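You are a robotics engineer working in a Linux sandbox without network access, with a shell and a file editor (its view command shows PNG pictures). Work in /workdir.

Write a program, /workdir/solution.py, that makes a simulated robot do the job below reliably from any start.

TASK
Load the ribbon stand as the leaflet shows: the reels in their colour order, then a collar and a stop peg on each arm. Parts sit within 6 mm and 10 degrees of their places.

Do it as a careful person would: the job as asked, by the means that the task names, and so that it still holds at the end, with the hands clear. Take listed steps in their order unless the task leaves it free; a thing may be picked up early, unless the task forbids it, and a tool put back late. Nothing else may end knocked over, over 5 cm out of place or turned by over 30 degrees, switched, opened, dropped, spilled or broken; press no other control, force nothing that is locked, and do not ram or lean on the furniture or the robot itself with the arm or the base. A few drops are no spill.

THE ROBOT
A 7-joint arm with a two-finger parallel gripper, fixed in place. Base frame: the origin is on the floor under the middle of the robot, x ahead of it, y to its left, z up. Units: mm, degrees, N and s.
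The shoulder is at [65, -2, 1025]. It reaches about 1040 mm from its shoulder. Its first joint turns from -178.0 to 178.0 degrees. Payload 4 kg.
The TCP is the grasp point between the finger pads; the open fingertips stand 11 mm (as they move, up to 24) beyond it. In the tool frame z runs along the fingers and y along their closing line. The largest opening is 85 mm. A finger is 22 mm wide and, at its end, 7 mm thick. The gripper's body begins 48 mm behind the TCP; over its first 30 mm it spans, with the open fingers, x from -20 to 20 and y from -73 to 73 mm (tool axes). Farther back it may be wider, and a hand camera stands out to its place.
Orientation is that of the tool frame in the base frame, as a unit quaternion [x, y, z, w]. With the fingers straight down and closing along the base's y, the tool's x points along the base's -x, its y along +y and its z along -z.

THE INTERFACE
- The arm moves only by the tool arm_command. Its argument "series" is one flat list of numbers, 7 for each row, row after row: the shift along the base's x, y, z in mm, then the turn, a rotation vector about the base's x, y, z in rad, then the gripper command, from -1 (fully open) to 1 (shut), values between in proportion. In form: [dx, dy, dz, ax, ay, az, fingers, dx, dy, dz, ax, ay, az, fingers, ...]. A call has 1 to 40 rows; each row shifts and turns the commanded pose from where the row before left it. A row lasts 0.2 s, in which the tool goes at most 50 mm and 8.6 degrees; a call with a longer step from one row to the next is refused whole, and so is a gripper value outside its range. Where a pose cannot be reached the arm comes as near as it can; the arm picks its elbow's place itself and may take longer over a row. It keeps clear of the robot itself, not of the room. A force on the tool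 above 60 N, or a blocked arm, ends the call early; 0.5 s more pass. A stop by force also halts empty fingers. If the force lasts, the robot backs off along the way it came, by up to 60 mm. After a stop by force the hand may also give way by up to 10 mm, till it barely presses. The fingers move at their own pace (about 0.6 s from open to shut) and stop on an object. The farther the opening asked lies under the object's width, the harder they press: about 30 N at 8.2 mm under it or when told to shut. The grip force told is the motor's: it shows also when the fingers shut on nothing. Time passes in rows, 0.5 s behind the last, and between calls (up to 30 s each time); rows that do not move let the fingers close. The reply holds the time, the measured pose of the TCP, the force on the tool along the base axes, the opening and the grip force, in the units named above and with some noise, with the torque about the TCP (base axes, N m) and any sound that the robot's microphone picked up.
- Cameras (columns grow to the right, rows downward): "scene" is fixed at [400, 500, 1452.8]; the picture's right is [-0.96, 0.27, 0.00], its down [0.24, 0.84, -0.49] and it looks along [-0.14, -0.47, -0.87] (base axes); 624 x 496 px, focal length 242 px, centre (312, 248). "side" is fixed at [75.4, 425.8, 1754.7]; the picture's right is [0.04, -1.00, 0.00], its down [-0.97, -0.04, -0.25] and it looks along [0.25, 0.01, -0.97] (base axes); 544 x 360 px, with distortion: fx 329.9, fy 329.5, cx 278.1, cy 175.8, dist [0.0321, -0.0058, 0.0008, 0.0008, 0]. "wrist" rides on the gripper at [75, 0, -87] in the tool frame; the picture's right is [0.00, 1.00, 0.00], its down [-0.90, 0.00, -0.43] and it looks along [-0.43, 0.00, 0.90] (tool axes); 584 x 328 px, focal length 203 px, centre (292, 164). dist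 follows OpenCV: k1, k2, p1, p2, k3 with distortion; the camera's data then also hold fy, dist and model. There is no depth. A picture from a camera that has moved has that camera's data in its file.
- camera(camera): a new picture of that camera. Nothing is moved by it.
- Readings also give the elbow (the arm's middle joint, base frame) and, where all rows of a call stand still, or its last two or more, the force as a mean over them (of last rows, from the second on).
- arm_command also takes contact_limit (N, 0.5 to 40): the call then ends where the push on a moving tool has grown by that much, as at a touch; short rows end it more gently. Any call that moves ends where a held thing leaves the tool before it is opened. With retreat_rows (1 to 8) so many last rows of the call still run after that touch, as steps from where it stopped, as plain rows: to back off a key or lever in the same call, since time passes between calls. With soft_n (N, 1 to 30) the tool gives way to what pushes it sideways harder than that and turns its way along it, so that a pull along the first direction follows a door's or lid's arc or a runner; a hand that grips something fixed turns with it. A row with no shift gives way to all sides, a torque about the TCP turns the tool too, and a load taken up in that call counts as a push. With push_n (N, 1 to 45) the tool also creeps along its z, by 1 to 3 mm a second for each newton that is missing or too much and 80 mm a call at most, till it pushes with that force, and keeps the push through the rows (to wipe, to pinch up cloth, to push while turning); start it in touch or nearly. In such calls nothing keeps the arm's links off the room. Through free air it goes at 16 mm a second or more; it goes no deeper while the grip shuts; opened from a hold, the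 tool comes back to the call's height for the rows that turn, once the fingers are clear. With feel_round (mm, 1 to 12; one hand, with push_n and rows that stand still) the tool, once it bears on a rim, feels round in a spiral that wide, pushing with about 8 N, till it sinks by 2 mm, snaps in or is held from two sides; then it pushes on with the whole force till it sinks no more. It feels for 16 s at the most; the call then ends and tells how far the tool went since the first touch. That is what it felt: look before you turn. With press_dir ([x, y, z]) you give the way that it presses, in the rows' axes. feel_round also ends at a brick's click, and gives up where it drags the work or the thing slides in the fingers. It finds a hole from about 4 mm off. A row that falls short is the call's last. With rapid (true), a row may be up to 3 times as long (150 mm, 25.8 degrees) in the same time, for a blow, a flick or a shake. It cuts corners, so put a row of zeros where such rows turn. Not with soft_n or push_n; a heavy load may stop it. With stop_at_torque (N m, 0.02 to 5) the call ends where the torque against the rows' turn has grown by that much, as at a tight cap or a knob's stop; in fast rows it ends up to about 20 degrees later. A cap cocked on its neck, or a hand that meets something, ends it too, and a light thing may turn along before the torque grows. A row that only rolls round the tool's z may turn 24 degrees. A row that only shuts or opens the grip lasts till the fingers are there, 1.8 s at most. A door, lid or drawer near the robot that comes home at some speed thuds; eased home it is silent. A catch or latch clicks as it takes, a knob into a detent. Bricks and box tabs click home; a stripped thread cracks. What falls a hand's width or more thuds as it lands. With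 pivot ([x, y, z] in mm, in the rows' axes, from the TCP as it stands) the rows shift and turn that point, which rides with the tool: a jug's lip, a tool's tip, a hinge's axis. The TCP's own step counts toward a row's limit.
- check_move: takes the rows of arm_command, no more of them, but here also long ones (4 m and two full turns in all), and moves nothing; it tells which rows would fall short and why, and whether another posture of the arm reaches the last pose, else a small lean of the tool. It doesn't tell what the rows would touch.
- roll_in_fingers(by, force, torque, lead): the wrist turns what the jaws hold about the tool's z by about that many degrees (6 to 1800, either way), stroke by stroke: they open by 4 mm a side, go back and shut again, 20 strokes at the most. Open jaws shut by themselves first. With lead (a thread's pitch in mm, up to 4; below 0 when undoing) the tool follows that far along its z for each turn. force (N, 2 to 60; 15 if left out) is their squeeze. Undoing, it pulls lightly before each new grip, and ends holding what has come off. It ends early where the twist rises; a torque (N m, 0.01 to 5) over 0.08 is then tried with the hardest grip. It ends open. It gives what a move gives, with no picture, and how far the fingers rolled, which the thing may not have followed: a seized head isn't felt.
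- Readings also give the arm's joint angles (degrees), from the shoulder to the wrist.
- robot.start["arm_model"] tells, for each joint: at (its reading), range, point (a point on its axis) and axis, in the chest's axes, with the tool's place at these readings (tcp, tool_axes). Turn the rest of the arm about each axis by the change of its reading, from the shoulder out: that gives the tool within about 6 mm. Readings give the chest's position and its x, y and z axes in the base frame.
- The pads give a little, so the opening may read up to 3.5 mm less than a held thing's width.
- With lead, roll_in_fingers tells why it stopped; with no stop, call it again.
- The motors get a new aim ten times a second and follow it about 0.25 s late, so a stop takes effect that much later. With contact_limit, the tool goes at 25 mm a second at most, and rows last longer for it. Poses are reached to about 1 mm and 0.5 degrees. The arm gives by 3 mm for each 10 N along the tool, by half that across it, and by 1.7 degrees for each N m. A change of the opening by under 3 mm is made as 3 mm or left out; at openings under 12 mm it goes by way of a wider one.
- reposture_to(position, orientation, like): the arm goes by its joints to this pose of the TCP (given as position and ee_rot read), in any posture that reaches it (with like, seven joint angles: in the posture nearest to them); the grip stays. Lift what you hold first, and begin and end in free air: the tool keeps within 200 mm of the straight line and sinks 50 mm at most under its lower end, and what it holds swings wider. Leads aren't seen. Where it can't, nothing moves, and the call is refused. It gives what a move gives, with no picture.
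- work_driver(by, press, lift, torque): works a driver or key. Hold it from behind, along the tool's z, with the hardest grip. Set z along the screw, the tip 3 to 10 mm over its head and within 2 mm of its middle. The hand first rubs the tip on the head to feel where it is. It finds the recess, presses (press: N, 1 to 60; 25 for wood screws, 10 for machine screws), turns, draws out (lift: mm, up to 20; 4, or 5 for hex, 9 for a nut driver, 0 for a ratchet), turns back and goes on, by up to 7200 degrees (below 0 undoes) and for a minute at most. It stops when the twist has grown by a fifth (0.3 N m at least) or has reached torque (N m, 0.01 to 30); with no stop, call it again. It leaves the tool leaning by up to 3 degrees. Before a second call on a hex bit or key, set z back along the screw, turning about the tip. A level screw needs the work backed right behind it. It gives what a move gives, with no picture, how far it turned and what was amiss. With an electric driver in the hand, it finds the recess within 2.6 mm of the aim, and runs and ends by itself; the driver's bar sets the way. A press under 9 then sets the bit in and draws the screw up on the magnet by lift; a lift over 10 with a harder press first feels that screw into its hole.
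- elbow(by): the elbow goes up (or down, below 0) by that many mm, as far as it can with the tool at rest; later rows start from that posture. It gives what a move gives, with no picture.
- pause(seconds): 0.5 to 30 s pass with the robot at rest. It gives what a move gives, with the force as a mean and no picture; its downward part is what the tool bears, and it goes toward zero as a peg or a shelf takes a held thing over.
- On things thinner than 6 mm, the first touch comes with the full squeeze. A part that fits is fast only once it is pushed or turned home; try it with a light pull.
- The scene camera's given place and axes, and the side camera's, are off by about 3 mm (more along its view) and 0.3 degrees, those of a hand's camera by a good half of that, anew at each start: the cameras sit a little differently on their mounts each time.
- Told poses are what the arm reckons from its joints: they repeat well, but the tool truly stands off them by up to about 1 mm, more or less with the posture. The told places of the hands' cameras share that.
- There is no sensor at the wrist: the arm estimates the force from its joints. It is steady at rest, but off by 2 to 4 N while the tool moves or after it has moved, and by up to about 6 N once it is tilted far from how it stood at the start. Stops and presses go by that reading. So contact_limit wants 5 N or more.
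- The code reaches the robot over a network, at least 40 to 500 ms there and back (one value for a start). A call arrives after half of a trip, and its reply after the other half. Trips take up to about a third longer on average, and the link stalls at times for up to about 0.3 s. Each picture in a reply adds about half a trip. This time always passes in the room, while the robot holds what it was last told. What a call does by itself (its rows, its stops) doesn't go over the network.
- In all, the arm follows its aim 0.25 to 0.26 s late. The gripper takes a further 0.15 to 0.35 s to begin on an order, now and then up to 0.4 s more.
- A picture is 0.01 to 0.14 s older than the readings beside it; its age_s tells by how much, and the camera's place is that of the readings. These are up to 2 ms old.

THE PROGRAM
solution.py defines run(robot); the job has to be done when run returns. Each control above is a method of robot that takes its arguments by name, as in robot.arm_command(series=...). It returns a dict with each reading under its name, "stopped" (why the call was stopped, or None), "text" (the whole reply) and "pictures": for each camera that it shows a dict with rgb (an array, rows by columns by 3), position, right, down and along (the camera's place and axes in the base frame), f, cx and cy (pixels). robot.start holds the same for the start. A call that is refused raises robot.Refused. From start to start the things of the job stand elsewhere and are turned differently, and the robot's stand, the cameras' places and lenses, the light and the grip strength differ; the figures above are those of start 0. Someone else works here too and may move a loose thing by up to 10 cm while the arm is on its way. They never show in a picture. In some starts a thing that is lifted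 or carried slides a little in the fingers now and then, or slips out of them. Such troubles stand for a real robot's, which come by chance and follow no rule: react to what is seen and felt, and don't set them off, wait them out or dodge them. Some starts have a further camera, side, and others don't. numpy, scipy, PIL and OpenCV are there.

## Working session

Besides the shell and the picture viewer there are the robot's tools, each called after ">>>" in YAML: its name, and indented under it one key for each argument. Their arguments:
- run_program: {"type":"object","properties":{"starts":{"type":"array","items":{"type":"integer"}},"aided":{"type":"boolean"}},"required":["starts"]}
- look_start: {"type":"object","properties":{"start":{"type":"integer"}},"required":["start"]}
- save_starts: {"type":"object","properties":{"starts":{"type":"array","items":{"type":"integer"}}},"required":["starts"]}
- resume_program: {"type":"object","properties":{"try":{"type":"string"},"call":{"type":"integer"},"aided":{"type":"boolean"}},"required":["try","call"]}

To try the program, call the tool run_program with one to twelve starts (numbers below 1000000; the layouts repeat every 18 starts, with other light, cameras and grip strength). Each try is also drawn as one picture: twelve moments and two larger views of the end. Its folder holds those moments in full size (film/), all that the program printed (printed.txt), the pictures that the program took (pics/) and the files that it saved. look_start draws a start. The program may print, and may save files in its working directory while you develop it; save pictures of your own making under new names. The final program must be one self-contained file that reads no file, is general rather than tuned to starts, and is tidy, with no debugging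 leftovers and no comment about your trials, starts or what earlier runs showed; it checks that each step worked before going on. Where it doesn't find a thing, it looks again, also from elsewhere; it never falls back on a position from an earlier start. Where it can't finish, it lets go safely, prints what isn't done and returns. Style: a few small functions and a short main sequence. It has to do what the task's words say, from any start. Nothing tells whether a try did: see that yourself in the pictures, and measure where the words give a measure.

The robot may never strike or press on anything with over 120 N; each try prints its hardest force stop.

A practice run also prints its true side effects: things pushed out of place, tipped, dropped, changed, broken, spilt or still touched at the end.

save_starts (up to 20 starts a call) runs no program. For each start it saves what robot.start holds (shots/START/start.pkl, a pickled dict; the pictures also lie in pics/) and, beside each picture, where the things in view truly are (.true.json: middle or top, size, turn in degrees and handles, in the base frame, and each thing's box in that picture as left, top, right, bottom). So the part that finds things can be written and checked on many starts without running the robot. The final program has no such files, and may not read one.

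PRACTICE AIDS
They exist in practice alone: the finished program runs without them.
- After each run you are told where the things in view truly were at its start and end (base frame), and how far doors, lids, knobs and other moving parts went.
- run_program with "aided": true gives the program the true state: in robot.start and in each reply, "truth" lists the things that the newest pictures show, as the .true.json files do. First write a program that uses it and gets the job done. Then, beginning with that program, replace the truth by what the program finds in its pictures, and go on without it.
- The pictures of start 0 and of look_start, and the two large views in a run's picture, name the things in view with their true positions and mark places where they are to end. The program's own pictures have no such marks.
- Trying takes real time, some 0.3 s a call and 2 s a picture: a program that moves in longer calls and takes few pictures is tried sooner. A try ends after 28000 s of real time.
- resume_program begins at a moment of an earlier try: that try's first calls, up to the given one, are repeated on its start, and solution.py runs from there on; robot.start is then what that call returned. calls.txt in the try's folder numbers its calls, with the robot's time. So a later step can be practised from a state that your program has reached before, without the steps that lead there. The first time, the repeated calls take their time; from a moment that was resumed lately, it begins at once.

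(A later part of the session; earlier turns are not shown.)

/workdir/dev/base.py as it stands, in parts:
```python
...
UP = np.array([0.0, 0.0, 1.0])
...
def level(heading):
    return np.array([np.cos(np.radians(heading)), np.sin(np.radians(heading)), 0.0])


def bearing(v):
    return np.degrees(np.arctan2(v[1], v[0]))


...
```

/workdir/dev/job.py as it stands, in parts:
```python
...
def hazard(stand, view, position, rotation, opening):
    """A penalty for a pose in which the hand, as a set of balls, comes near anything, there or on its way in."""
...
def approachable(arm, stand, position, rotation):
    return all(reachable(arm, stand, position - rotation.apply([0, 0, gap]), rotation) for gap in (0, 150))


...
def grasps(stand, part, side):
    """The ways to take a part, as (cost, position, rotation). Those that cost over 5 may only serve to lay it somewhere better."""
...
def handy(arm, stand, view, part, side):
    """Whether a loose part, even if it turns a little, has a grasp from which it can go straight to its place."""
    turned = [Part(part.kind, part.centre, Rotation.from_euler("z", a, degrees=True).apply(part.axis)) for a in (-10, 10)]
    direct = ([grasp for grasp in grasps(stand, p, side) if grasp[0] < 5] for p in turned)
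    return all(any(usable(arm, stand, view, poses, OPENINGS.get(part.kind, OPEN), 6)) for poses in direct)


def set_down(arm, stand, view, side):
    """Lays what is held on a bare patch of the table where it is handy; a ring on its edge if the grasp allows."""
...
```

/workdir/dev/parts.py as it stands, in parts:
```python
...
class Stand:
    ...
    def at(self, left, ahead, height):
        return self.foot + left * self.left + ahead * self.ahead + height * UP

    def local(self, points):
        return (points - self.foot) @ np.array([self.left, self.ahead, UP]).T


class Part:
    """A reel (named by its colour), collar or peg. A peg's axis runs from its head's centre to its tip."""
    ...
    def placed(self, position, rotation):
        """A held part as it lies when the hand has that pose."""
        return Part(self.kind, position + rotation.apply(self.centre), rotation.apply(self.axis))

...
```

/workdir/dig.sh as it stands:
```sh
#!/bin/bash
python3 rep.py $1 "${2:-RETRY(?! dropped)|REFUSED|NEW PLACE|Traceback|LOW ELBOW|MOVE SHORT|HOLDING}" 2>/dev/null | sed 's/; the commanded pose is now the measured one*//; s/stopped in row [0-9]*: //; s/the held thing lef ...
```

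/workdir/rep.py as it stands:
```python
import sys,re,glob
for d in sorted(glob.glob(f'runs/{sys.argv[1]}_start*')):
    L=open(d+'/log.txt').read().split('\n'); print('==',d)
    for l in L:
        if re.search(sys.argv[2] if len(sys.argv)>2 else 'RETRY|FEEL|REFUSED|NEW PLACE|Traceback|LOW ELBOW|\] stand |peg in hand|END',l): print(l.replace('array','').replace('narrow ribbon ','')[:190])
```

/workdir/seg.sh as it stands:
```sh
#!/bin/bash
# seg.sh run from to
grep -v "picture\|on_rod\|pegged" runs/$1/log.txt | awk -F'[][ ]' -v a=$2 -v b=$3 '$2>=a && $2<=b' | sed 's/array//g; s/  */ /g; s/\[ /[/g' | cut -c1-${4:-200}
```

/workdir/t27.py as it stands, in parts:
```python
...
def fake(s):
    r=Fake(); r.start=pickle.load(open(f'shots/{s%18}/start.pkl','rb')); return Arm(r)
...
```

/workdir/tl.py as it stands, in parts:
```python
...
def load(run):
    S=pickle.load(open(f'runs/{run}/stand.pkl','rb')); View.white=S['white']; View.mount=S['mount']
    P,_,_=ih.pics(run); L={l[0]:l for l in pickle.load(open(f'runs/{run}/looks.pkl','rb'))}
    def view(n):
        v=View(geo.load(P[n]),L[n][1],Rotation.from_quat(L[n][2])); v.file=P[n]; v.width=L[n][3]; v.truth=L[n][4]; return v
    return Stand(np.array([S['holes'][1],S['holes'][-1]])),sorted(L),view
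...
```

>>> run_program:
  starts: [77,80,81,83,85,86]
  aided: true

```text
start 77: the program ran to its end; ended at 1222 s after 621 calls; force stops 0; side effects: none; picture: runs/027_start77/film.png
truly, at the start (base frame, mm): narrow ribbon reel middle [297.0, 429.0, 763.0], turned 130.0 degrees; narrow ribbon reel middle [513.0, 212.0, 763.0], turned 130.0 degrees; narrow ribbon reel middle [338.0, 387.0, 763.0], turned 130.0 degrees; narrow ribbon reel middle [554.0, 171.0, 763.0], turned 130.0 degrees; narrow ribbon reel middle [256.0, 470.0, 763.0], turned 130.0 degrees; narrow ribbon reel middle [472.0, 253.0, 763.0], turned 130.0 degrees; wooden collar middle [215.0, 511.0, 754.0], turned -49.0 degrees; stop peg middle [256.0, 373.0, 737.0], turned -36.0 degrees; wooden collar middle [595.0, 130.0, 754.0], turned -49.0 degrees; stop peg middle [738.0, 183.0, 737.0], turned 58.0 degrees
truly, at the end (base frame, mm): narrow ribbon reel middle [502.0, 457.0, 838.0], turned -134.0 degrees; narrow ribbon reel middle [483.0, 476.0, 838.0], turned 45.0 degrees; narrow ribbon reel middle [465.0, 494.0, 838.0], turned 46.0 degrees; narrow ribbon reel middle [542.0, 417.0, 838.0], turned 45.0 degrees; narrow ribbon reel middle [560.0, 399.0, 838.0], turned 45.0 degrees; narrow ribbon reel middle [578.0, 380.0, 838.0], turned 45.0 degrees; wooden collar middle [594.0, 365.0, 838.0], turned 41.0 degrees; stop peg middle [256.0, 373.0, 737.0], turned -36.0 degrees; wooden collar middle [827.0, 447.0, 750.0], turned 30.0 degrees; stop peg middle [738.0, 183.0, 737.0], turned 58.0 degrees
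truly, parts that move: light switch rocker turns from -7 (shut) to 7 (open) degrees: 7 at the start, 7 to 7 on the way, 7 at the end
Stopped: no collar in sight
Not done: collar on the left arm
Not done: peg on the right arm
Not done: peg on the left arm

start 80: the program ran to its end; ended at 2228 s after 1112 calls; force stops 0; side effects: none; picture: runs/027_start80/film.png
truly, at the start (base frame, mm): narrow ribbon reel middle [262.0, 322.0, 763.0], turned 130.0 degrees; narrow ribbon reel middle [478.0, 106.0, 763.0], turned 130.0 degrees; narrow ribbon reel middle [303.0, 281.0, 763.0], turned 130.0 degrees; narrow ribbon reel middle [519.0, 65.0, 763.0], turned 130.0 degrees; narrow ribbon reel middle [221.0, 363.0, 763.0], turned 130.0 degrees; narrow ribbon reel middle [437.0, 147.0, 763.0], turned 130.0 degrees; wooden collar middle [180.0, 404.0, 754.0], turned -49.0 degrees; stop peg middle [382.0, 275.0, 737.0], turned 85.0 degrees; wooden collar middle [560.0, 24.0, 754.0], turned -49.0 degrees; stop peg middle [498.0, -34.0, 737.0], turned -159.0 degrees; waxed holder block middle [688.0, -118.0, 746.0], turned 43.0 degrees
truly, at the end (base frame, mm): narrow ribbon reel middle [467.0, 351.0, 838.0], turned 45.0 degrees; narrow ribbon reel middle [448.0, 369.0, 838.0], turned -135.0 degrees; narrow ribbon reel middle [430.0, 388.0, 838.0], turned 45.0 degrees; narrow ribbon reel middle [506.0, 311.0, 838.0], turned 45.0 degrees; narrow ribbon reel middle [525.0, 293.0, 838.0], turned 45.0 degrees; narrow ribbon reel middle [543.0, 274.0, 838.0], turned 45.0 degrees; wooden collar middle [416.0, 402.0, 838.0], turned 45.0 degrees; stop peg middle [570.0, 247.0, 844.0], turned -169.0 degrees; wooden collar middle [557.0, 260.0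, 838.0], turned 45.0 degrees; stop peg middle [319.0, 461.0, 737.0], turned -90.0 degrees; leaflet middle [678.0, 384.0, 863.0], turned -49.0 degrees
truly, parts that move: light switch rocker turns from -7 (shut) to 7 (open) degrees: 7 at the start, 7 to 7 on the way, 7 at the end
Stopped: the peg needs another grasp
Not done: peg on the left arm

start 81: the program ran to its end; ended at 2193 s after 1045 calls; force stops 0; side effects: none; picture: runs/027_start81/film.png
truly, at the start (base frame, mm): narrow ribbon reel middle [297.0, 499.0, 763.0], turned 130.0 degrees; narrow ribbon reel middle [513.0, 283.0, 763.0], turned 130.0 degrees; narrow ribbon reel middle [338.0, 458.0, 763.0], turned 130.0 degrees; narrow ribbon reel middle [554.0, 242.0, 763.0], turned 130.0 degrees; narrow ribbon reel middle [256.0, 540.0, 763.0], turned 130.0 degrees; narrow ribbon reel middle [472.0, 324.0, 763.0], turned 130.0 degrees; wooden collar middle [215.0, 581.0, 754.0], turned -49.0 degrees; stop peg middle [380.0, 568.0, 737.0], turned 108.0 degrees; wooden collar middle [595.0, 201.0, 754.0], turned -49.0 degrees; stop peg middle [197.0, 488.0, 737.0], turned -152.0 degrees
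truly, at the end (base frame, mm): narrow ribbon reel middle [502.0, 527.0, 838.0], turned -135.0 degrees; narrow ribbon reel middle [484.0, 546.0, 838.0], turned 45.0 degrees; narrow ribbon reel middle [465.0, 564.0, 838.0], turned -136.0 degrees; narrow ribbon reel middle [542.0, 488.0, 838.0], turned -135.0 degrees; narrow ribbon reel middle [560.0, 469.0, 838.0], turned 45.0 degrees; narrow ribbon reel middle [578.0, 451.0, 838.0], turned 45.0 degrees; wooden collar middle [451.0, 578.0, 838.0], turned -135.0 degrees; stop peg middle [606.0, 424.0, 844.0], turned -166.0 degrees; wooden collar middle [593.0, 437.0, 838.0], turned 45.0 degrees; stop peg middle [438.0, 591.0, 844.0], turned -79.0 degrees
truly, parts that move: light switch rocker turns from -7 (shut) to 7 (open) degrees: 7 at the start, 7 to 7 on the way, 7 at the end

start 83: the program ran to its end; ended at 1811 s after 872 calls; force stops 0; side effects: none; picture: runs/027_start83/film.png
truly, at the start (base frame, mm): narrow ribbon reel middle [297.0, 358.0, 763.0], turned 130.0 degrees; narrow ribbon reel middle [513.0, 141.0, 763.0], turned 130.0 degrees; narrow ribbon reel middle [338.0, 317.0, 763.0], turned 130.0 degrees; narrow ribbon reel middle [554.0, 100.0, 763.0], turned 130.0 degrees; narrow ribbon reel middle [256.0, 399.0, 763.0], turned 130.0 degrees; narrow ribbon reel middle [472.0, 182.0, 763.0], turned 130.0 degrees; wooden collar middle [215.0, 440.0, 754.0], turned -49.0 degrees; stop peg middle [488.0, 47.0, 737.0], turned -99.0 degrees; wooden collar middle [595.0, 59.0, 754.0], turned -49.0 degrees; stop peg middle [417.0, 341.0, 737.0], turned 22.0 degrees
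truly, at the end (base frame, mm): narrow ribbon reel middle [502.0, 386.0, 838.0], turned 45.0 degrees; narrow ribbon reel middle [484.0, 405.0, 838.0], turned 45.0 degrees; narrow ribbon reel middle [465.0, 423.0, 838.0], turned 45.0 degrees; narrow ribbon reel middle [542.0, 347.0, 838.0], turned 45.0 degrees; narrow ribbon reel middle [560.0, 328.0, 838.0], turned -135.0 degrees; narrow ribbon reel middle [578.0, 310.0, 838.0], turned 45.0 degrees; wooden collar middle [451.0, 437.0, 838.0], turned -135.0 degrees; stop peg middle [605.0, 282.0, 844.0], turned -168.0 degrees; wooden collar middle [593.0, 296.0, 838.0], turned 45.0 degrees; stop peg middle [439.0, 450.0, 844.0], turned -146.0 degrees
truly, parts that move: light switch rocker turns from -7 (shut) to 7 (open) degrees: 7 at the start, 7 to 7 on the way, 7 at the end

start 85: the program ran to its end; ended at 826 s after 440 calls; force stops 0; side effects: none; picture: runs/027_start85/film.png
truly, at the start (base frame, mm): narrow ribbon reel middle [332.0, 464.0, 763.0], turned 130.0 degrees; narrow ribbon reel middle [549.0, 247.0, 763.0], turned 130.0 degrees; narrow ribbon reel middle [373.0, 423.0, 763.0], turned 130.0 degrees; narrow ribbon reel middle [590.0, 206.0, 763.0], turned 130.0 degrees; narrow ribbon reel middle [291.0, 505.0, 763.0], turned 130.0 degrees; narrow ribbon reel middle [508.0, 288.0, 763.0], turned 130.0 degrees; wooden collar middle [250.0, 546.0, 754.0], turned -49.0 degrees; stop peg middle [515.0, 166.0, 737.0], turned -62.0 degrees; wooden collar middle [631.0, 165.0, 754.0], turned -49.0 degrees; stop peg middle [511.0, 366.0, 737.0], turned 132.0 degrees
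truly, at the end (base frame, mm): narrow ribbon reel middle [537.0, 492.0, 838.0], turned 45.0 degrees; narrow ribbon reel middle [519.0, 511.0, 838.0], turned 45.0 degrees; narrow ribbon reel middle [500.0, 529.0, 838.0], turned 45.0 degrees; narrow ribbon reel middle [577.0, 453.0, 838.0], turned 45.0 degrees; narrow ribbon reel middle [595.0, 434.0, 838.0], turned 45.0 degrees; narrow ribbon reel middle [614.0, 416.0, 838.0], turned 45.0 degrees; wooden collar middle [552.0, 731.0, 750.0], turned -136.0 degrees; stop peg middle [515.0, 166.0, 737.0], turned -62.0 degrees; wooden collar middle [629.0, 400.0, 838.0], turned -136.0 degrees; stop peg middle [511.0, 366.0, 737.0], turned 132.0 degrees
truly, parts that move: light switch rocker turns from -7 (shut) to 7 (open) degrees: 7 at the start, 7 to 7 on the way, 7 at the end
Stopped: no collar in sight
Not done: collar on the left arm
Not done: peg on the right arm
Not done: peg on the left arm

start 86: the program ran to its end; ended at 774 s after 411 calls; force stops 0; side effects: none; picture: runs/027_start86/film.png
truly, at the start (base frame, mm): narrow ribbon reel middle [226.0, 429.0, 763.0], turned 130.0 degrees; narrow ribbon reel middle [443.0, 212.0, 763.0], turned 130.0 degrees; narrow ribbon reel middle [267.0, 387.0, 763.0], turned 130.0 degrees; narrow ribbon reel middle [484.0, 171.0, 763.0], turned 130.0 degrees; narrow ribbon reel middle [185.0, 470.0, 763.0], turned 130.0 degrees; narrow ribbon reel middle [402.0, 253.0, 763.0], turned 130.0 degrees; wooden collar middle [144.0, 511.0, 754.0], turned -49.0 degrees; stop peg middle [309.0, 254.0, 737.0], turned -180.0 degrees; wooden collar middle [525.0, 130.0, 754.0], turned -49.0 degrees; stop peg middle [425.0, 124.0, 737.0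], turned -58.0 degrees
truly, at the end (base frame, mm): narrow ribbon reel middle [431.0, 457.0, 838.0], turned 45.0 degrees; narrow ribbon reel middle [413.0, 475.0, 838.0], turned 45.0 degrees; narrow ribbon reel middle [267.0, 387.0, 763.0], turned 130.0 degrees; narrow ribbon reel middle [471.0, 417.0, 838.0], turned -135.0 degrees; narrow ribbon reel middle [489.0, 399.0, 838.0], turned 45.0 degrees; narrow ribbon reel middle [536.0, 392.0, 743.0], turned -91.0 degrees; wooden collar middle [144.0, 511.0, 754.0], turned -49.0 degrees; stop peg middle [309.0, 254.0, 737.0], turned -180.0 degrees; wooden collar middle [525.0, 130.0, 754.0], turned -49.0 degrees; stop peg middle [425.0, 124.0, 737.0], turned -58.0 degrees
truly, parts that move: light switch rocker turns from -7 (shut) to 7 (open) degrees: 7 at the start, 7 to 7 on the way, 7 at the end
Stopped: no purple in sight
Not done: purple on the right arm
Not done: green on the left arm
Not done: collar on the right arm
Not done: collar on the left arm
Not done: peg on the right arm
Not done: peg on the left arm
```

```bash
cd /workdir && ./dig.sh 027 'RETRY|REFUSED|NEW PLACE|Traceback|LOW ELBOW|MOVE SHORT' 110 | awk '{k=$0; sub(/^.*s\] /,"",k); sub(/ at .*/,"",k); if(k==p && k ~ /in sight/){c++} else {if(c)print "   (x" c " more)"; c=0; print}; p=k}' | head -200
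```

```text
== runs/027_start77
[87 145s] RETRY-DROP red [159.7 -9.5 118.2] 41.246809165154524
[90 149s] RETRY dropped at [160.2 14.5 116.9] w 0.0
[98 161s] NEW PLACE reel [159.6 69.4 28.1] -140.0 90
[145 273s] RETRY-DROP pink [-180.4 -9.2 117.9] 37.3515460576813
[148 277s] RETRY dropped at [-179.9 13.1 118.3] w 0.0
[156 292s] NEW PLACE reel [-242. 32.6 12.1] 176.0 180
[166 314s] RETRY the pink needs another grasp at [-243.9 20.8 29.9] w 58.0
[170 324s] REFUSED reposture_to it found no way there; nothing moved
[183 361s] NEW PLACE reel [-220.8 -63.6 28.1] 15.0 90
[228 446s] RETRY-DROP yellow [186.6 -9.1 118.2] 52.57866583173781
[231 450s] RETRY dropped at [186.9 21.1 117.8] w 0.0
[239 462s] NEW PLACE reel [123.5 40.4 12.1] -168.0 180
[240 465s] RETRY no yellow in sight at [-170.3 -231.4 359.5] w 85.2
   (x3 more)
[277 535s] RETRY the yellow needs another grasp at [208.2 -8.4 114. ] w 58.0
[294 572s] NEW PLACE reel [178.7 -34.6 28.1] 60.0 90
[337 678s] RETRY-DROP purple [-175.4 -9.6 119.4] 23.70768329223825
[340 682s] RETRY dropped at [-175.4 4.8 118.8] w 0.0
[348 696s] NEW PLACE reel [-243.5 35.4 12.1] -173.0 180
[358 719s] RETRY the purple needs another grasp at [-246.5 24.3 29.8] w 58.3
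[363 730s] REFUSED reposture_to it found no way there; nothing moved
[376 766s] NEW PLACE reel [-218. -67.8 28.1] 15.0 90
[442 892s] RETRY-DROP collar [-157.9 -9.9 118.9] 21.94844464936566
[445 896s] RETRY dropped at [-158.3 3.1 118.7] w 0.0
[453 911s] NEW PLACE wooden collar [-208.8 222.8 19.1] 30.0 90
[485 988s] RETRY no collar in sight at [-0.2 -251.3 359.3] w 66.0
   (x19 more)
== runs/027_start80
[86 142s] RETRY-DROP red [165.5 -10.4 118.3] 49.414532690568684
[89 146s] RETRY dropped at [164.4 19.4 118.5] w 0.0
[97 158s] NEW PLACE reel [230.4 37. 11.5] -79.0 0
[107 179s] RETRY the red needs another grasp at [233.4 29. 32.7] w 58.0
[120 205s] NEW PLACE reel [250.3 131.7 11.5] 140.0 0
[131 231s] RETRY the red needs another grasp at [253.5 122.6 32.8] w 58.0
[143 257s] NEW PLACE reel [311. 92. 11.5] 100.0 0
[153 279s] RETRY the red needs another grasp at [311.9 82.5 32.9] w 58.8
[159 296s] REFUSED reposture_to it found no way there; nothing moved
[173 337s] NEW PLACE reel [180.1 -34.4 27.5] -120.0 90
[194 380s] RETRY the red has slipped at [132.7 -4.7 126.9] w 46.5
[204 397s] NEW PLACE reel [185.1 0.2 11.5] -103.0 180
[214 419s] RETRY the red needs another grasp at [197.6 -4.8 30.9] w 58.5
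[231 452s] NEW PLACE reel [218.9 -63.4 27.5] 60.0 90
[308 616s] RETRY-DROP yellow [170.1 -9.5 118.7] 57.85131338836443
[311 621s] RETRY dropped at [169.8 25.1 118.6] w 0.0
[319 632s] NEW PLACE reel [168.1 38.4 27.5] -139.0 90
[320 635s] RETRY no yellow in sight at [-170.2 -230.9 359.5] w 85.1
   (x3 more)
[509 980s] RETRY-DROP peg [-130.8 -108.9 180.1]
[512 983s] RETRY dropped at [-130.8 -109. 180.1] w 0.0
[519 996s] NEW PLACE stop peg [-119.1 -95.6 22.5] -170.0 0
[532 1019s] RETRY the peg needs another grasp at [24.7 -103.8 33.4] w 14.0
[548 1055s] NEW PLACE stop peg [-209.6 -82.7 5.5] 15.0 90
[570 1100s] RETRY-DROP peg [-131.1 -13.2 178.3]
[573 1104s] RETRY dropped at [-131.2 -13.1 178.3] w 0.0
[612 1184s] RETRY-DROP peg [126.9 -78.5 187.1]
[615 1187s] RETRY dropped at [126.9 -78.5 187.2] w 0.0
[622 1198s] NEW PLACE stop peg [135.5 -64.8 5.5] -149.0 90
[630 1215s] RETRY the fingers met something at [150.3 -61.7 56.9] w 26.0
[649 1256s] RETRY the peg needs another grasp at [154. -82.9 134. ] w 14.0
[664 1285s] NEW PLACE stop peg [209. -81.8 5.5] -105.0 90
[676 1307s] RETRY the peg needs another grasp at [222.6 -89. 31.4] w 14.0
[691 1338s] NEW PLACE stop peg [204.1 -33. 5.5] -105.0 90
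[711 1382s] RETRY SLIP at [129.6 -109.7 180.6] w 0.0
[718 1393s] NEW PLACE stop peg [137.6 -81. 5.5] 4.0 90
[730 1421s] RETRY the peg needs another grasp at [146.7 -70.9 171.4] w 14.0
[745 1450s] NEW PLACE stop peg [209. -56.4 5.5] 75.0 90
[770 1508s] RETRY-DROP peg [131.3 -41.4 180.9]
[773 1512s] RETRY dropped at [131.3 -41.4 180.8] w 0.0
[780 1522s] NEW PLACE stop peg [109.4 -37.1 5.5] 2.0 90
[798 1570s] NEW PLACE stop peg [111.5 -39.3 5.5] 2.0 90
[799 1571s] RETRY the fingers missed the peg at [110. -46.7 24.4] w 0.0
[805 1579s] RETRY the force on the tool changed by as much as was asked; the commanded pos at [153.2 -39. 99.5
[812 1591s] NEW PLACE stop peg [124.9 -21.6 5.5] -80.0 90
[824 1618s] RETRY the peg needs another grasp at [163.1 -75. 165.1] w 13.7
[836 1639s] NEW PLACE stop peg [168. -93.1 5.5] -90.0 90
[848 1664s] RETRY the peg needs another grasp at [177.9 -104.8 30.8] w 13.7
[875 1718s] RETRY the peg needs another grasp at [220. -65.1 31.2] w 13.7
[890 1750s] NEW PLACE stop peg [249.4 -23.2 5.5] -91.0 90
[902 1771s] RETRY the peg needs another grasp at [259.7 -33.8 31.8] w 13.7
[918 1808s] NEW PLACE stop peg [168. -54.9 5.5] -90.0 90
[931 1838s] RETRY the peg needs another grasp at [178.2 -65.2 171.3] w 13.7
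[945 1866s] NEW PLACE stop peg [210.5 -23.8 5.5] -90.0 90
[967 1922s] RETRY the peg needs another grasp at [221.4 -34.7 30.9] w 13.7
[982 1957s] NEW PLACE stop peg [210.4 -79. 5.5] -90.0 90
[994 1982s] RETRY the peg needs another grasp at [221.2 -89. 31.1] w 13.7
[1021 2037s] RETRY the peg needs another grasp at [258.9 -35.1 30.9] w 13.7
[1036 2068s] NEW PLACE stop peg [170.1 -79.6 5.5] -90.0 90
[1048 2089s] RETRY the peg needs another grasp at [180.7 -90. 31.5] w 13.7
[1075 2149s] RETRY the peg needs another grasp at [222.4 -32.8 32.8] w 14.0
[1102 2211s] RETRY the peg needs another grasp at [177.5 -67.8 171.2] w 13.7
== runs/027_start81
[63 101s] RETRY-DROP blue [-170.2 -9.3 118.7] 33.745478827912876
[66 105s] RETRY dropped at [-170. 10.2 118.2] w 0.0
[74 120s] NEW PLACE reel [-172.8 16.5 27.5] -133.0 90
[116 211s] RETRY-DROP red [177. -8.7 118.2] 42.137763869351005
[119 215s] RETRY dropped at [177. 16.2 118.2] w 0.0
[127 226s] NEW PLACE reel [105.8 12. 11.5] -164.0 180
[137 254s] RETRY the red needs another grasp at [162. -85.9 130.1] w 57.8
[154 304s] NEW PLACE reel [221. -62.3 27.5] -165.0 90
[273 540s] RETRY-DROP green [173.1 -9.8 118.4] 64.34675794307933
[276 544s] RETRY dropped at [173.2 28.4 119. ] w 0.0
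[284 555s] NEW PLACE reel [175.1 17.7 27.5] -132.0 90
[349 684s] RETRY-DROP collar [180.2 -10.4 117.9] 20.948984542551983
[352 690s] RETRY dropped at [180.5 3. 117.9] w 0.0
[360 701s] NEW PLACE wooden collar [177.2 8.5 18.5] -131.0 90
[407 803s] RETRY the peg needs another grasp at [154.6 -85.9 145.5] w 13.9
[422 834s] NEW PLACE stop peg [-166.5 -86.1 5.5] 45.0 90
[434 858s] RETRY the peg needs another grasp at [-180.2 -87.1 31.3] w 13.5
[449 891s] NEW PLACE stop peg [-207.5 -25.2 5.5] 15.0 90
[470 938s] RETRY-DROP peg [-132. -111.8 180.7]
[473 941s] RETRY dropped at [-132. -111.9 180.6] w 0.0
[480 952s] NEW PLACE stop peg [-119.9 -97.4 22.5] 151.0 0
[502 1003s] RETRY SLIP at [-127. -110.1 185.6] w 0.0
[509 1015s] NEW PLACE stop peg [-184.9 -131.3 5.5] 97.0 90
[519 1038s] RETRY the fingers missed the peg at [-189. -126.7 49.6] w 0.0
[543 1089s] RETRY the peg needs another grasp at [-186.3 -121.2 35.3] w 13.9
[559 1125s] NEW PLACE stop peg [-208.2 -61.3 5.5] 29.0 90
[571 1150s] RETRY the peg needs another grasp at [-221.4 -65. 31.6] w 13.5
[586 1183s] NEW PLACE stop peg [-247.1 -81.8 5.5] 15.0 90
[606 1229s] RETRY SLIP at [-130.6 -54.9 181. ] w 0.0
[613 1239s] NEW PLACE stop peg [-117. -56.4 22.5] -129.0 0
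[667 1341s] RETRY the peg needs another grasp at [228.7 -239.1 31.1] w 13.9
[682 1375s] NEW PLACE stop peg [207.5 -82.8 5.5] -105.0 90
[712 1458s] RETRY the peg needs another grasp at [219.7 -90.4 30.9] w 13.5
[728 1494s] NEW PLACE stop peg [250.7 -75. 5.5] -180.0 90
[741 1517s] RETRY the peg needs another grasp at [260.6 -66.6 32.1] w 13.5
[757 1556s] NEW PLACE stop peg [169.4 -27.6 5.5] -105.0 90
[776 1605s] RETRY the peg needs another grasp at [199.1 -42.2 69.9] w 13.5
[791 1635s] NEW PLACE stop peg [206.8 -56.6 5.5] -105.0 90
[811 1686s] RETRY the peg needs another grasp at [218.6 -63.5 30.9] w 13.5
[828 1730s] NEW PLACE stop peg [-233.7 -57.1 5.5] -105.0 90
[848 1770s] RETRY-DROP peg [131.5 -112.1 180.4]
[851 1774s] RETRY dropped at [131.5 -112.1 180.5] w 0.0
[858 1785s] NEW PLACE stop peg [153.1 -62.2 5.5] 75.0 90
[879 1833s] RETRY-DROP peg [132.1 -18. 180.9]
[882 1837s] RETRY dropped at [131.9 -18. 181.1] w 0.0
[889 1848s] NEW PLACE stop peg [114.2 -135. 5.5] -48.0 90
[901 1870s] RETRY the peg needs another grasp at [111.4 -127.6 33. ] w 13.9
[919 1908s] NEW PLACE stop peg [210.4 -60.1 5.5] 60.0 90
[931 1931s] RETRY the peg needs another grasp at [222.5 -64.5 31.6] w 13.5
[965 2016s] RETRY the peg needs another grasp at [219.4 -89.4 31.1] w 13.5
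[980 2054s] NEW PLACE stop peg [171.5 -24.1 5.5] 90.0 90
[994 2085s] RETRY SLIP at [200. -110. 179.] w 0.0
[1001 2098s] NEW PLACE stop peg [215.3 -77.8 5.5] 120.0 90
== runs/027_start83
[60 94s] RETRY-DROP blue [-189.5 -10. 118.5] 54.51921994946878
[63 98s] RETRY dropped at [-190.2 23. 118. ] w 0.0
[71 114s] NEW PLACE reel [-182.6 107.3 28.2] 53.0 90
[83 140s] RETRY the blue needs another grasp at [-183.7 99.5 50.1] w 26.0
[99 183s] NEW PLACE reel [-180.5 -64.6 28.2] 45.0 90
[138 264s] RETRY-DROP red [170.5 -9.3 118.8] 66.41608974825593
[141 268s] RETRY dropped at [170.7 30.1 118.3] w 0.0
[149 280s] NEW PLACE reel [106.6 54.3 12.2] -164.0 180
[150 282s] RETRY no red in sight at [-169.9 -231. 359.6] w 84.8
   (x1 more)
[174 328s] RETRY the red needs another grasp at [200.4 28.7 116.1] w 57.6
[191 376s] NEW PLACE reel [180.9 -66.6 28.2] 45.0 90
[234 467s] RETRY-DROP pink [-174.5 -10.8 118.6] 52.90170768694093
[237 472s] RETRY dropped at [-174.5 21.2 118. ] w 0.0
[245 487s] NEW PLACE reel [-167.8 100.9 28.2] -124.0 90
[292 585s] RETRY-DROP yellow [178. -9.7 118.5] 66.42658637018934
[295 590s] RETRY dropped at [177.9 30.4 118.4] w 0.0
[303 602s] NEW PLACE reel [183.7 98.9 28.2] -133.0 90
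[314 623s] RETRY the yellow needs another grasp at [180.1 91.4 50.4] w 26.0
[330 661s] NEW PLACE reel [180.2 -61.6 28.2] 60.0 90
[452 896s] RETRY-DROP collar [160.2 -10.3 118.2] 21.295675451682328
[455 900s] RETRY dropped at [159.6 2.4 117.7] w 0.0
[463 912s] NEW PLACE wooden collar [98.8 21.1 6.2] -91.0 180
[474 944s] RETRY the collar needs another grasp at [200.6 21.2 117.4] w 39.6
[488 987s] NEW PLACE wooden collar [180.9 -65.2 19.2] -164.0 90
[535 1094s] RETRY the peg needs another grasp at [-190.2 -258. 34.3] w 14.0
[555 1143s] NEW PLACE stop peg [-210.1 -77.3 6.2] -15.0 90
[624 1274s] RETRY-DROP peg [130.9 -17.7 181.2]
[627 1278s] RETRY dropped at [130.9 -17.7 181.1] w 0.0
[634 1288s] NEW PLACE stop peg [194.3 116.6 18.2] 135.0 128
[644 1310s] RETRY the fingers missed the peg at [168.9 79.9 48.5] w 0.0
[669 1369s] NEW PLACE stop peg [197.8 118.7 11.2] 134.0 107
[671 1372s] RETRY the peg needs another grasp at [185.1 106.6 35.3] w 14.0
[687 1417s] NEW PLACE stop peg [168.2 -68. 6.2] 108.0 90
[700 1448s] RETRY the peg needs another grasp at [175.2 -79. 171.2] w 13.7
[714 1477s] NEW PLACE stop peg [213.4 -22.7 6.2] 105.0 90
[739 1538s] RETRY-DROP peg [131. -23. 181.9]
[742 1542s] RETRY dropped at [130.9 -23. 181.8] w 0.0
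[749 1554s] NEW PLACE stop peg [141.3 -65.2 6.2] -89.0 90
[761 1583s] RETRY the peg needs another grasp at [159. -80.6 126.7] w 14.0
[777 1614s] NEW PLACE stop peg [216.9 -51.7 6.2] 119.0 90
[789 1640s] RETRY the peg needs another grasp at [221.7 -63.9 31.5] w 13.7
[805 1675s] NEW PLACE stop peg [133.5 -78.6 6.2] 105.0 90
[818 1703s] RETRY the peg needs another grasp at [141.4 -91.8 32.1] w 13.7
[833 1735s] NEW PLACE stop peg [170.3 -54.6 6.2] 90.0 90
== runs/027_start85
[89 159s] RETRY-DROP red [162.5 -9.2 118. ] 29.2754531528028
[92 163s] RETRY dropped at [162.7 7.7 118.8] w 0.0
[100 174s] NEW PLACE reel [163.6 2.1 27.8] 49.0 90
[245 477s] RETRY-DROP collar [-156.6 -9.6 119.1] 42.32210772123995
[248 481s] RETRY dropped at [-156.3 15.5 119. ] w 0.0
[256 496s] NEW PLACE wooden collar [-151. 22.5 18.8] -135.0 90
[299 588s] RETRY-DROP collar [191.6 -10.4 119.2] 55.77851134326595
[302 593s] RETRY dropped at [192.1 22.8 118.9] w 0.0
```

```bash
cd /workdir && ./seg.sh 027_start80 620 930 190 | grep -v "guarded\|rings\|before shutting\|release at" | head -150
```

```text
[620 1194s] OVERLOOK 1
[622 1198s] NEW PLACE stop peg [135.5 -64.8 5.5] -149.0 90
[623 1201s] spot peg eye 470 [152.7 -62.3 7. ] ax -60/0 m0.27 err [4.6 -0.7 1.5] | [-251.8 121.9 7. ] ax 45/0 m1.80 err [-143.6 114.1 -105.5]
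[626 1207s] spot peg eye 261 [149.8 -61.1 7. ] ax -60/0 m0.28 err [1.7 0.6 1.5]
[628 1211s] spot peg eye 181 [149.7 -60.8 7. ] ax -60/0 m0.26 err [1.5 0.8 1.5]
[628 1211s] close_in (([149.7, -60.8, 25. ]), ([-60., 0., 180.]))
[630 1212s] arm_command STOP stopped in row 10: touch [-2.1, -3.7, 1.4] w 26.0
[630 1215s] RETRY the fingers met something at [150.3 -61.7 56.9] w 26.0
[634 1220s] OVERLOOK 2
[638 1232s] spot peg eye 470 [149.9 -62.7 7. ] ax -60/0 m0.33 err [1.8 -1.1 1.5] | [41.4 -190.4 7. ] ax -61/0 m1.32 err [-106.7 -128.8 1.5] | [40.7 5.7 7. ] ax 10/0 m1.77 err [-107.4 67.3 1.
[641 1240s] spot peg eye 260 [149.8 -62.5 7. ] ax -60/0 m0.26 err [1.7 -0.9 1.5]
[643 1244s] spot peg eye 182 [149.4 -62.5 7. ] ax -60/0 m0.24 err [1.3 -0.9 1.5]
[643 1244s] close_in (([150.5, -66.5, 28.2]), ([120., -10., 180.]))
[649 1256s] picked peg [-0.1 0. 19.7] [1. 0. -0.] w 14.0
[649 1256s] insert
[649 1256s] RETRY the peg needs another grasp at [154. -82.9 134. ] w 14.0
[650 1257s] SET DOWN
[650 1257s] carry to [219.9 -89.9 56.7] z [0.4 -0.2 -100. ] x [-86.5 50.1 -0.4]
[656 1265s] arm_command STOP stopped in row 11: touch [0.0, -0.6, 1.0] w 13.7
[657 1268s] arm_command STOP stopped in row 3: touch [1.1, 0.7, 2.1] w 13.7
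[661 1273s] OVERLOOK 3
[664 1285s] NEW PLACE stop peg [209. -81.8 5.5] -105.0 90
[665 1288s] spot peg eye 469 [220.6 -90.6 7. ] ax -10/0 m0.29 err [0.4 -2.3 1.5] | [-167.7 151.6 7. ] ax -90/0 m1.54 err [-59.5 143.7 -105.5] | [-199.3 149.9 7. ] ax 170/0 m1.75 err [-91.1 1
[668 1295s] spot peg eye 261 [221.6 -89.2 7. ] ax -20/0 m0.25 err [1.4 -0.9 1.5] | [28.7 -176.8 7. ] ax -70/0 m2.36 err [-191.5 -88.5 1.5]
[670 1299s] spot peg eye 182 [221.5 -88.8 7. ] ax -20/0 m0.25 err [1.2 -0.5 1.5]
[670 1299s] close_in (([221.5, -88.8, 25. ]), ([-20., 0., 180.]))
[676 1307s] picked peg [0.1 -0. 17. ] [-1. 0. 0.] w 14.0
[676 1307s] insert
[676 1307s] RETRY the peg needs another grasp at [222.6 -89. 31.4] w 14.0
[677 1308s] SET DOWN
[677 1308s] carry to [220. -35. 54.] z [-0.5 0.3 -100. ] x [86.5 -50.1 -0.6]
[683 1319s] arm_command STOP stopped in row 10: touch [-1.0, -2.6, 2.8] w 14.0
[684 1322s] arm_command STOP stopped in row 3: touch [-0.8, -1.9, 3.3] w 14.0
[688 1328s] OVERLOOK 4
[691 1338s] NEW PLACE stop peg [204.1 -33. 5.5] -105.0 90
[692 1341s] spot peg eye 469 [219. -41.9 7. ] ax -10/0 m0.33 err [3.6 -2.4 1.5] | [-68.2 -0.5 7. ] ax 101/0 m0.74 err [40. -8.3 -105.5] | [-120. 148.7 7. ] ax -80/0 m0.80 err [-11.8 140.8 -1
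[696 1354s] spot peg eye 247 [217.6 -41. 7. ] ax -16/0 m0.28 err [2.3 -1.4 1.5] | [17.5 -174.5 7. ] ax -90/0 m2.02 err [-197.9 -135. 1.5]
[698 1358s] spot peg eye 190 [217.7 -40.2 7. ] ax -20/0 m0.28 err [2.3 -0.7 1.5] | [9.9 -175.3 7. ] ax -109/0 m2.60 err [-205.5 -135.8 1.5]
[699 1359s] close_in (([226. , -44.1, 26.2]), ([160., 0., -135.]))
[705 1367s] picked peg [-7.9 0. 17.1] [0.7 -0. 0.7] w 14.0
[705 1367s] insert
[705 1367s] carry to [130.4 -12.4 180.4] z [-50. 50. -70.7] x [50. -50. -70.7]
[711 1380s] arm_command STOP stopped in row 8: the held thing left the tool [2.1, -1.0, -0.1] w 0.0
[711 1382s] RETRY stopped in row 8: the held thing left the tool; the commanded pose is now the measured one at [129.6 -109.7 180.6] w 0.0
[716 1388s] OVERLOOK 5
[718 1393s] NEW PLACE stop peg [137.6 -81. 5.5] 4.0 90
[719 1396s] spot peg eye 470 [148.2 -72.2 7. ] ax -85/0 m0.39 err [20.5 17.3 1.5] | [28.8 -226.8 7. ] ax 20/0 m1.49 err [-99. -137.2 1.5] | [1.6 -16.4 7. ] ax 3/0 m1.98 err [-126.2 73.1 1.5]
[722 1403s] spot peg eye 261 [148.1 -71.8 7. ] ax -90/0 m0.26 err [20.4 17.7 1.5] | [64. -7.8 7. ] ax 0/0 m0.95 err [-63.8 81.7 1.5] | [-63.6 67.9 7. ] ax -90/0 m1.11 err [44.6 60.1 -105.5] 
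[724 1407s] spot peg eye 182 [147.4 -71.7 7. ] ax -90/0 m0.29 err [19.6 17.8 1.5]
[724 1407s] close_in (([147.4, -71.7, 25. ]), ([-90., 0., 180.]))
[730 1421s] picked peg [-0.8 -0. 17.1] [-1. -0. -0.] w 14.0
[730 1421s] insert
[730 1421s] RETRY the peg needs another grasp at [146.7 -70.9 171.4] w 14.0
[731 1422s] SET DOWN
[731 1422s] carry to [220.7 -65.4 54.1] z [0.1 -0.1 -100. ] x [86.5 -50.1 0.1]
[737 1432s] arm_command STOP stopped in row 10: touch [1.3, -0.2, 1.0] w 13.7
[738 1435s] arm_command STOP stopped in row 3: touch [0.6, 0.7, 2.2] w 13.7
[742 1440s] OVERLOOK 6
[745 1450s] NEW PLACE stop peg [209. -56.4 5.5] 75.0 90
[746 1454s] spot peg eye 470 [222.4 -65.6 7. ] ax -10/0 m0.34 err [24.6 -15.7 1.5] | [-134.4 129.9 7. ] ax -80/0 m0.96 err [-26.2 122.1 -105.5] | [-166.9 127.1 7. ] ax 164/0 m1.42 err [-58.7
[749 1460s] spot peg eye 261 [221.4 -64.1 7. ] ax -19/0 m0.31 err [23.6 -14.3 1.5]
[754 1478s] spot peg eye 246 [222.1 -64. 7. ] ax -20/0 m0.26 err [24.3 -14.2 1.5] | [17.8 -175.7 7. ] ax -80/0 m2.01 err [-180. -125.8 1.5]
[756 1482s] spot peg eye 190 [222.3 -63.8 7. ] ax -20/0 m0.27 err [24.5 -14. 1.5]
[756 1482s] close_in (([230.7, -67.7, 26.2]), ([160., 0., -135.]))
[762 1490s] picked peg [-8.6 -0. 17.4] [0.7 -0. 0.7] w 14.0
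[762 1490s] carry to [131. -41.9 180.1] z [-50. 50. -70.7] x [50. -50. -70.7]
[770 1508s] RETRY-DROP peg [131.3 -41.4 180.9]
[773 1512s] RETRY dropped at [131.3 -41.4 180.8] w 0.0
[778 1518s] OVERLOOK 7
[780 1522s] NEW PLACE stop peg [109.4 -37.1 5.5] 2.0 90
[781 1525s] spot peg eye 470 [99.1 -46.2 7. ] ax 94/0 m0.35 err [-0.7 -0.2 1.5] | [-176.9 107.1 7. ] ax 30/0 m1.87 err [-68.7 99.3 -105.5]
[784 1532s] spot peg eye 139 [103.2 -47. 7. ] ax 81/0 m0.54 err [3.3 -1. 1.5]
[788 1546s] spot peg eye 177 [98.9 -48.2 7. ] ax 90/0 m0.43 err [-0.9 -2.2 1.5]
[792 1560s] spot peg eye 139 [104.6 -47.2 7. ] ax 80/0 m0.51 err [4.8 -1.2 1.5]
[794 1564s] spot peg eye 83 
[794 1564s] close_in (([113.4, -45.6, 25.9]), ([-55., 0., 135.]))
[798 1570s] NEW PLACE stop peg [111.5 -39.3 5.5] 2.0 90
[799 1571s] RETRY the fingers missed the peg at [110. -46.7 24.4] w 0.0
[804 1577s] OVERLOOK 8
[805 1577s] arm_command STOP stopped in row 2: touch [-0.3, 0.0, -0.1] w 85.1
[805 1579s] RETRY stopped in row 2: the force on the tool changed by as much as was asked; the commanded pos at [153.2 -39. 99.5] w 85.1
[809 1583s] OVERLOOK 9
[812 1591s] NEW PLACE stop peg [124.9 -21.6 5.5] -80.0 90
[813 1594s] spot peg eye 469 [132.1 -34.4 7. ] ax 17/0 m0.39 err [-0.3 -2.1 1.5] | [-253.1 122.5 7. ] ax 43/0 m1.78 err [-144.9 114.7 -105.5]
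[816 1600s] spot peg eye 222 [132.8 -33.9 7. ] ax 10/0 m0.24 err [0.4 -1.6 1.5] | [6.9 -171.7 7. ] ax -80/0 m1.67 err [-125.5 -139.4 1.5]
[818 1604s] spot peg eye 146 [133.3 -33.6 7. ] ax 10/0 m0.26 err [0.9 -1.4 1.5] | [15.3 -173.9 7. ] ax -90/0 m1.82 err [-117.1 -141.6 1.5]
[818 1604s] close_in (([134. , -34.6, 26.1]), ([10., 0., 160.]))
[824 1618s] picked peg [7.6 -0. 17.7] [-0.9 -0. 0.3] w 13.7
[824 1618s] insert
[824 1618s] RETRY the peg needs another grasp at [163.1 -75. 165.1] w 13.7
[825 1619s] SET DOWN
[825 1619s] carry to [179.2 -64.2 56.2] z [-23.7 23.8 -94.2] x [66.5 -66.7 -33.6]
[828 1622s] arm_command STOP stopped in row 3: the held thing left the tool [-0.5, -1.3, 1.2] w 0.0
[833 1629s] OVERLOOK 10
[836 1639s] NEW PLACE stop peg [168. -93.1 5.5] -90.0 90
[837 1641s] spot peg eye 469 [178.1 -104.3 7. ] ax 0/0 m0.32 err [0.9 -2. 1.5] | [41.8 -190.3 7. ] ax -61/0 m1.53 err [-135.4 -88. 1.5] | [38.7 6. 7. ] ax 10/0 m1.98 err [-138.4 108.3 1.5]
[840 1652s] spot peg eye 261 [178.7 -103.7 7. ] ax 0/0 m0.24 err [1.5 -1.4 1.5]
[842 1656s] spot peg eye 181 [178.8 -103.7 7. ] ax 0/0 m0.28 err [1.7 -1.4 1.5]
[842 1656s] close_in (([178.8, -103.7, 25. ]), ([-0., 0., 180.]))
[848 1664s] picked peg [0.3 0. 16.9] [-1. -0. 0.] w 13.7
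[848 1664s] insert
[848 1664s] RETRY the peg needs another grasp at [177.9 -104.8 30.8] w 13.7
[849 1665s] SET DOWN
[849 1665s] carry to [219.8 -64.8 53.9] z [0. 0. -100.] x [70.6 -70.8 0. ]
[855 1675s] arm_command STOP stopped in row 11: touch [0.3, -2.2, 1.3] w 13.7
[856 1678s] arm_command STOP stopped in row 3: touch [0.2, -2.6, 2.3] w 13.7
[860 1683s] OVERLOOK 11
[864 1698s] spot peg eye 470 [219. -65.6 7. ] ax 4/0 m0.37 err [0. -2.1 1.5] | [-156.6 120.9 7. ] ax -10/0 m1.50 err [-48.4 113.1 -105.5] | [-167.9 151.1 7. ] ax 160/0 m1.63 err [-59.7 143.2
[867 1706s] spot peg eye 261 [220.5 -65.1 7. ] ax 0/0 m0.23 err [1.5 -1.6 1.5]
[869 1710s] spot peg eye 181 [220.4 -64.6 7. ] ax 0/0 m0.25 err [1.4 -1.1 1.5]
[869 1710s] close_in (([220.4, -64.6, 25. ]), ([-0., 0., 180.]))
[875 1718s] picked peg [0.3 0. 16.9] [-1. 0. 0.] w 13.7
[875 1718s] insert
[875 1718s] RETRY the peg needs another grasp at [220. -65.1 31.2] w 13.7
[876 1719s] SET DOWN
[876 1719s] carry to [259.8 -34.8 53.9] z [-0.1 0.1 -100. ] x [70.6 -70.8 -0.2]
[882 1731s] arm_command STOP stopped in row 11: touch [0.3, -1.6, 1.1] w 13.7
[883 1734s] arm_command STOP stopped in row 3: touch [-0.2, -1.2, 0.7] w 13.7
[887 1740s] OVERLOOK 12
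[890 1750s] NEW PLACE stop peg [249.4 -23.2 5.5] -91.0 90
[891 1753s] spot peg eye 469 [259.1 -34.7 7. ] ax 10/0 m0.38 err [0.4 -2.5 1.5] | [-69.5 1.1 7. ] ax 110/0 m0.73 err [38.7 -6.8 -105.5] | [-120.5 149.4 7. ] ax -80/0 m0.84 err [-12.3 141.5 -
[894 1759s] spot peg eye 261 [259.6 -34.2 7. ] ax 0/0 m0.25 err [0.8 -2. 1.5]
[896 1763s] spot peg eye 182 [260.4 -34.2 7. ] ax 0/0 m0.24 err [1.7 -2. 1.5]
[896 1763s] close_in (([260.4, -34.2, 25. ]), ([-0., 0., 180.]))
[902 1771s] picked peg [0.8 0. 16.9] [-1. -0. 0.] w 13.7
[902 1771s] insert
[902 1771s] RETRY the peg needs another grasp at [259.7 -33.8 31.8] w 13.7
[903 1772s] SET DOWN
[903 1772s] carry to [179.5 -64.4 53.9] z [-0.1 0.1 -100. ] x [70.6 -70.8 -0.2]
[909 1785s] arm_command STOP stopped in row 11: touch [1.2, -1.6, 0.3] w 13.7
[910 1787s] arm_command STOP stopped in row 3: touch [1.5, -1.4, 0.3] w 13.7
[914 1793s] OVERLOOK 13
[918 1808s] NEW PLACE stop peg [168. -54.9 5.5] -90.0 90
[919 1810s] spot peg eye 469 [177.9 -64.9 7. ] ax 0/0 m0.31 err [0.7 -0.8 1.5] | [31.5 -223.4 7. ] ax 10/0 m1.21 err [-145.7 -159.3 1.5] | [44.7 -10.2 7. ] ax -20/0 m1.64 err [-132.5 53.9 1.
[923 1820s] spot peg eye 261 [179.4 -65.2 7. ] ax 0/0 m0.24 err [2.1 -1.2 1.5]
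[925 1824s] spot peg eye 180 [179.2 -65.3 7. ] ax 0/0 m0.28 err [1.9 -1.2 1.5]
[925 1824s] close_in (([179.2, -65.3, 25. ]), ([-0., 0., 180.]))
```

```bash
cd /workdir && cat tl.py t27.py t45.py; ./seg.sh 027_start80 829 850 250 | grep rings
```

```text
import geo,glob,json,time,pickle,ih,sys
exec(open('dev/base.py').read()+open('dev/vis.py').read()+open('dev/parts.py').read())
np.set_printoptions(precision=2,suppress=True,linewidth=170)
def load(run):
    S=pickle.load(open(f'runs/{run}/stand.pkl','rb')); View.white=S['white']; View.mount=S['mount']
    P,_,_=ih.pics(run); L={l[0]:l for l in pickle.load(open(f'runs/{run}/looks.pkl','rb'))}
    def view(n):
        v=View(geo.load(P[n]),L[n][1],Rotation.from_quat(L[n][2])); v.file=P[n]; v.width=L[n][3]; v.truth=L[n][4]; return v
    return Stand(np.array([S['holes'][1],S['holes'][-1]])),sorted(L),view
def told(v):
    R=Rotation.from_matrix(np.transpose([v.picture[k] for k in ('right','down','along')]))*LENS_AXES.inv()
    return v.picture['position']-R.apply(LENS),R
ORDER=['red','yellow','green','blue','pink','purple']
def told_view(f):
    c=geo.load(f); R=Rotation.from_matrix(np.transpose([c[k] for k in ('right','down','along')]))*LENS_AXES.inv()
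    return View(c,c['position']-R.apply(LENS),R)
def truth(s):
    T={}
    for cam in ('wrist','side','scene'):
        try: things=json.load(open(f'shots/{s%18}/pics/000_{cam}.true.json'))['things']
        except FileNotFoundError: continue
        for t in things: T[tuple(t['centre'])]=t
    T=list(T.values()); u=level(135); out=[]
    R=sorted([t for t in T if 'reel' in t['name']],key=lambda t:-np.dot(t['centre'],u))
    for t,k in zip(R,['pink','red','green','purple','yellow','blue']): out.append(Part(k,np.array(t['centre']),u))
    for t in T:
        if 'collar' in t['name']: out.append(Part('collar',np.array(t['centre']),u))
        if 'peg' in t['name']: d=level(t['yaw']+90); out.append(Part('peg',np.array(t['centre'])-13*d,d))
    c=np.mean([t['centre'] for t in R],0)+166*level(45); c[2]=846.8
    return out,Stand(np.array([c+118*u,c-118*u]))
def compare(v,T,st,kinds):
    o=[]
    for k in kinds:
        for p in spot(v,st,k):
            t=min([t for t in T if t.kind==k],key=lambda t:np.linalg.norm(t.centre-p.centre)); e=np.linalg.norm((t.centre-p.centre)[:2])
            a=np.degrees(np.arccos(np.clip(t.axis@p.axis if k=='peg' else abs(t.axis@p.axis),-1,1)))
            o.append((f'{k[:3]} {e:.0f} {a:.0f}d' if e<20 else f'FALSE {k} {st.local(p.centre)[:2].round()}')+f' m{p.misfit:.1f}')
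    return ' | '.join(o)
from tl import *
exec(open('dev/job.py').read())
import sys
class Fake: pass
def fake(s):
    r=Fake(); r.start=pickle.load(open(f'shots/{s%18}/start.pkl','rb')); return Arm(r)
def why(arm,p,R):
    w=p-R.apply([0,0,310])-arm.shoulder; a=arm.posture(p,R)
    return '%.0f/%.0f:%s'%(np.linalg.norm(w),bearing(w),'X' if a is None else a[[0,5,6]].round().astype(int).tolist())
if __name__=='__main__':
  for run,n,side in (('018_start10',295,-1),('018_start8',345,1),('018_start6',302,-1)):
    st,N,view=load(run); v=view(n); arm=fake(int(run.split('t')[-1]))
    p=spot(v,st,'peg'); p=min(p[:2],key=lambda p:-side*st.local(p.centre)[0]); print(run,st.local(p.centre),bearing(p.axis))
    c,P,R=next(grasps(st,p,side)); print(' hazard',hazard(st,v,P,R,26),[why(arm,q,R) for g in (0,150) for q in (P-R.apply([0,0,g]),raised(st,P-R.apply([0,0,g])))])
from t27 import *
import time
# set-down choices for every layout, both sides, with a loaded-stand picture of that layout
runs={int(r.split('t')[-1])%18:r[5:] for r in sorted(glob.glob('runs/02[234]_start*')) if r[5:] not in ('024_start70','022_start56','022_start57')}
class Done(Exception): pass
def carry(arm,st,v,p,r): raise Done(p-UP*30,r)
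import t27; t27.carry=carry
for s,run in sorted(runs.items()):
    st,N,view=load(run); v=view(N[-1]); v.rings=[]; out=[]
    for name,held,w in (('peg',Part('peg',np.array([0,0,17.]),np.array([-1.,0,0])),14),('peg+',Part('peg',np.array([0,0,17.]),np.array([1.,0,0])),14),('p45',Part('peg',np.array([-9,0,34.]),unit(np.array([1.,0,-1]))),6),('flat',Part('blue',np.array([-4,0,11.]),unit(np.array([1.,0,-1]))),58),('face',Part('blue',np.array([0,0,10.]),np.array([0,1.,0])),26)):
        for side in (1,-1):
            arm=fake(s); arm.held=held; arm.state=dict(arm.state,width=w); t=time.time()
            try: set_down(arm,st,v,side)
            except Done as d:
                p=held.placed(*d.args); ok=handy(arm,st,v,p,side)
                out.append(f'{name}{"LR"[side<0]}:'+('ok' if ok else 'BAD')+(f'({time.time()-t:.0f}s)' if time.time()-t>4 else ''))
            except Retry as e: out.append(f'{name}{side}:{e}')
    print(s,run,' '.join(out),flush=True)
[836 1639s] rings [] 0
```

```bash
cd /workdir && cat > t51.py <<'E'
from t27 import *
import t27
class Done(Exception): pass
def carry(arm,st,v,p,r): raise Done(p-UP*30,r)
t27.carry=carry
st,N,view=load('027_start80'); print([n for n in N if 825<n<900])
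for n in (836,864,890):
  v=view(n); v.rings=[]; arm=fake(80); arm.held=Part('peg',np.array([0,0,17.]),np.array([-1.,0,0])); arm.state=dict(arm.state,width=14)
  try: set_down(arm,st,v,1)
  except Done as d:
    p=arm.held.placed(*d.args); print(n,st.local(p.centre),bearing(p.axis),handy(arm,st,v,p,1))
  for left,ahead in ((220,-65),(180,-65),(220,-35),(140,-90),(-180,-65)):
    o=[]
    for a in range(-60,31,10):
        p=Part('peg',st.at(left,ahead,7),level(a)); c,P,R=next(grasps(st,p,1))
        o.append('%d:%.0f/%.0f/%d'%(a,hazard(st,v,P,R,26),20*max(0,-R.apply(UP)@st.ahead-0.3),approachable(arm,st,P,R)))
    print(left,ahead,' '.join(o))
E
python3 t51.py
```

```text
[836, 840, 842, 846, 863, 867, 869, 873, 890, 894, 896]
836 [220. -65.   7.] 0.0 True
220 -65 -60:0/0/0 -50:0/0/0 -40:0/0/1 -30:0/0/1 -20:0/0/1 -10:0/0/0 0:0/0/0 10:0/0/0 20:0/0/0 30:0/0/0
180 -65 -60:0/0/0 -50:0/0/1 -40:0/0/1 -30:0/0/1 -20:0/0/1 -10:0/0/1 0:0/0/0 10:0/0/0 20:0/0/0 30:0/0/0
220 -35 -60:0/0/0 -50:0/0/0 -40:0/0/1 -30:0/0/1 -20:0/0/1 -10:0/0/1 0:0/0/0 10:0/0/0 20:0/0/0 30:0/0/0
140 -90 -60:0/0/1 -50:0/0/1 -40:0/0/1 -30:0/0/1 -20:1/0/1 -10:1/0/1 0:1/0/0 10:2/0/0 20:2/0/0 30:2/0/0
-180 -65 -60:2825/0/1 -50:1203/0/1 -40:174/0/1 -30:0/0/1 -20:0/0/0 -10:0/0/0 0:0/0/0 10:0/0/0 20:0/0/0 30:0/0/0Traceback (most recent call last):
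  File "/workdir/t51.py", line 8, in <module>
    v=view(n); v.rings=[]; arm=fake(80); arm.held=Part('peg',np.array([0,0,17.]),np.array([-1.,0,0])); arm.state=dict(arm.state,width=14)
  File "/workdir/tl.py", line 8, in view
    v=View(geo.load(P[n]),L[n][1],Rotation.from_quat(L[n][2])); v.file=P[n]; v.width=L[n][3]; v.truth=L[n][4]; return v
                    ~^^^
KeyError: 864
```

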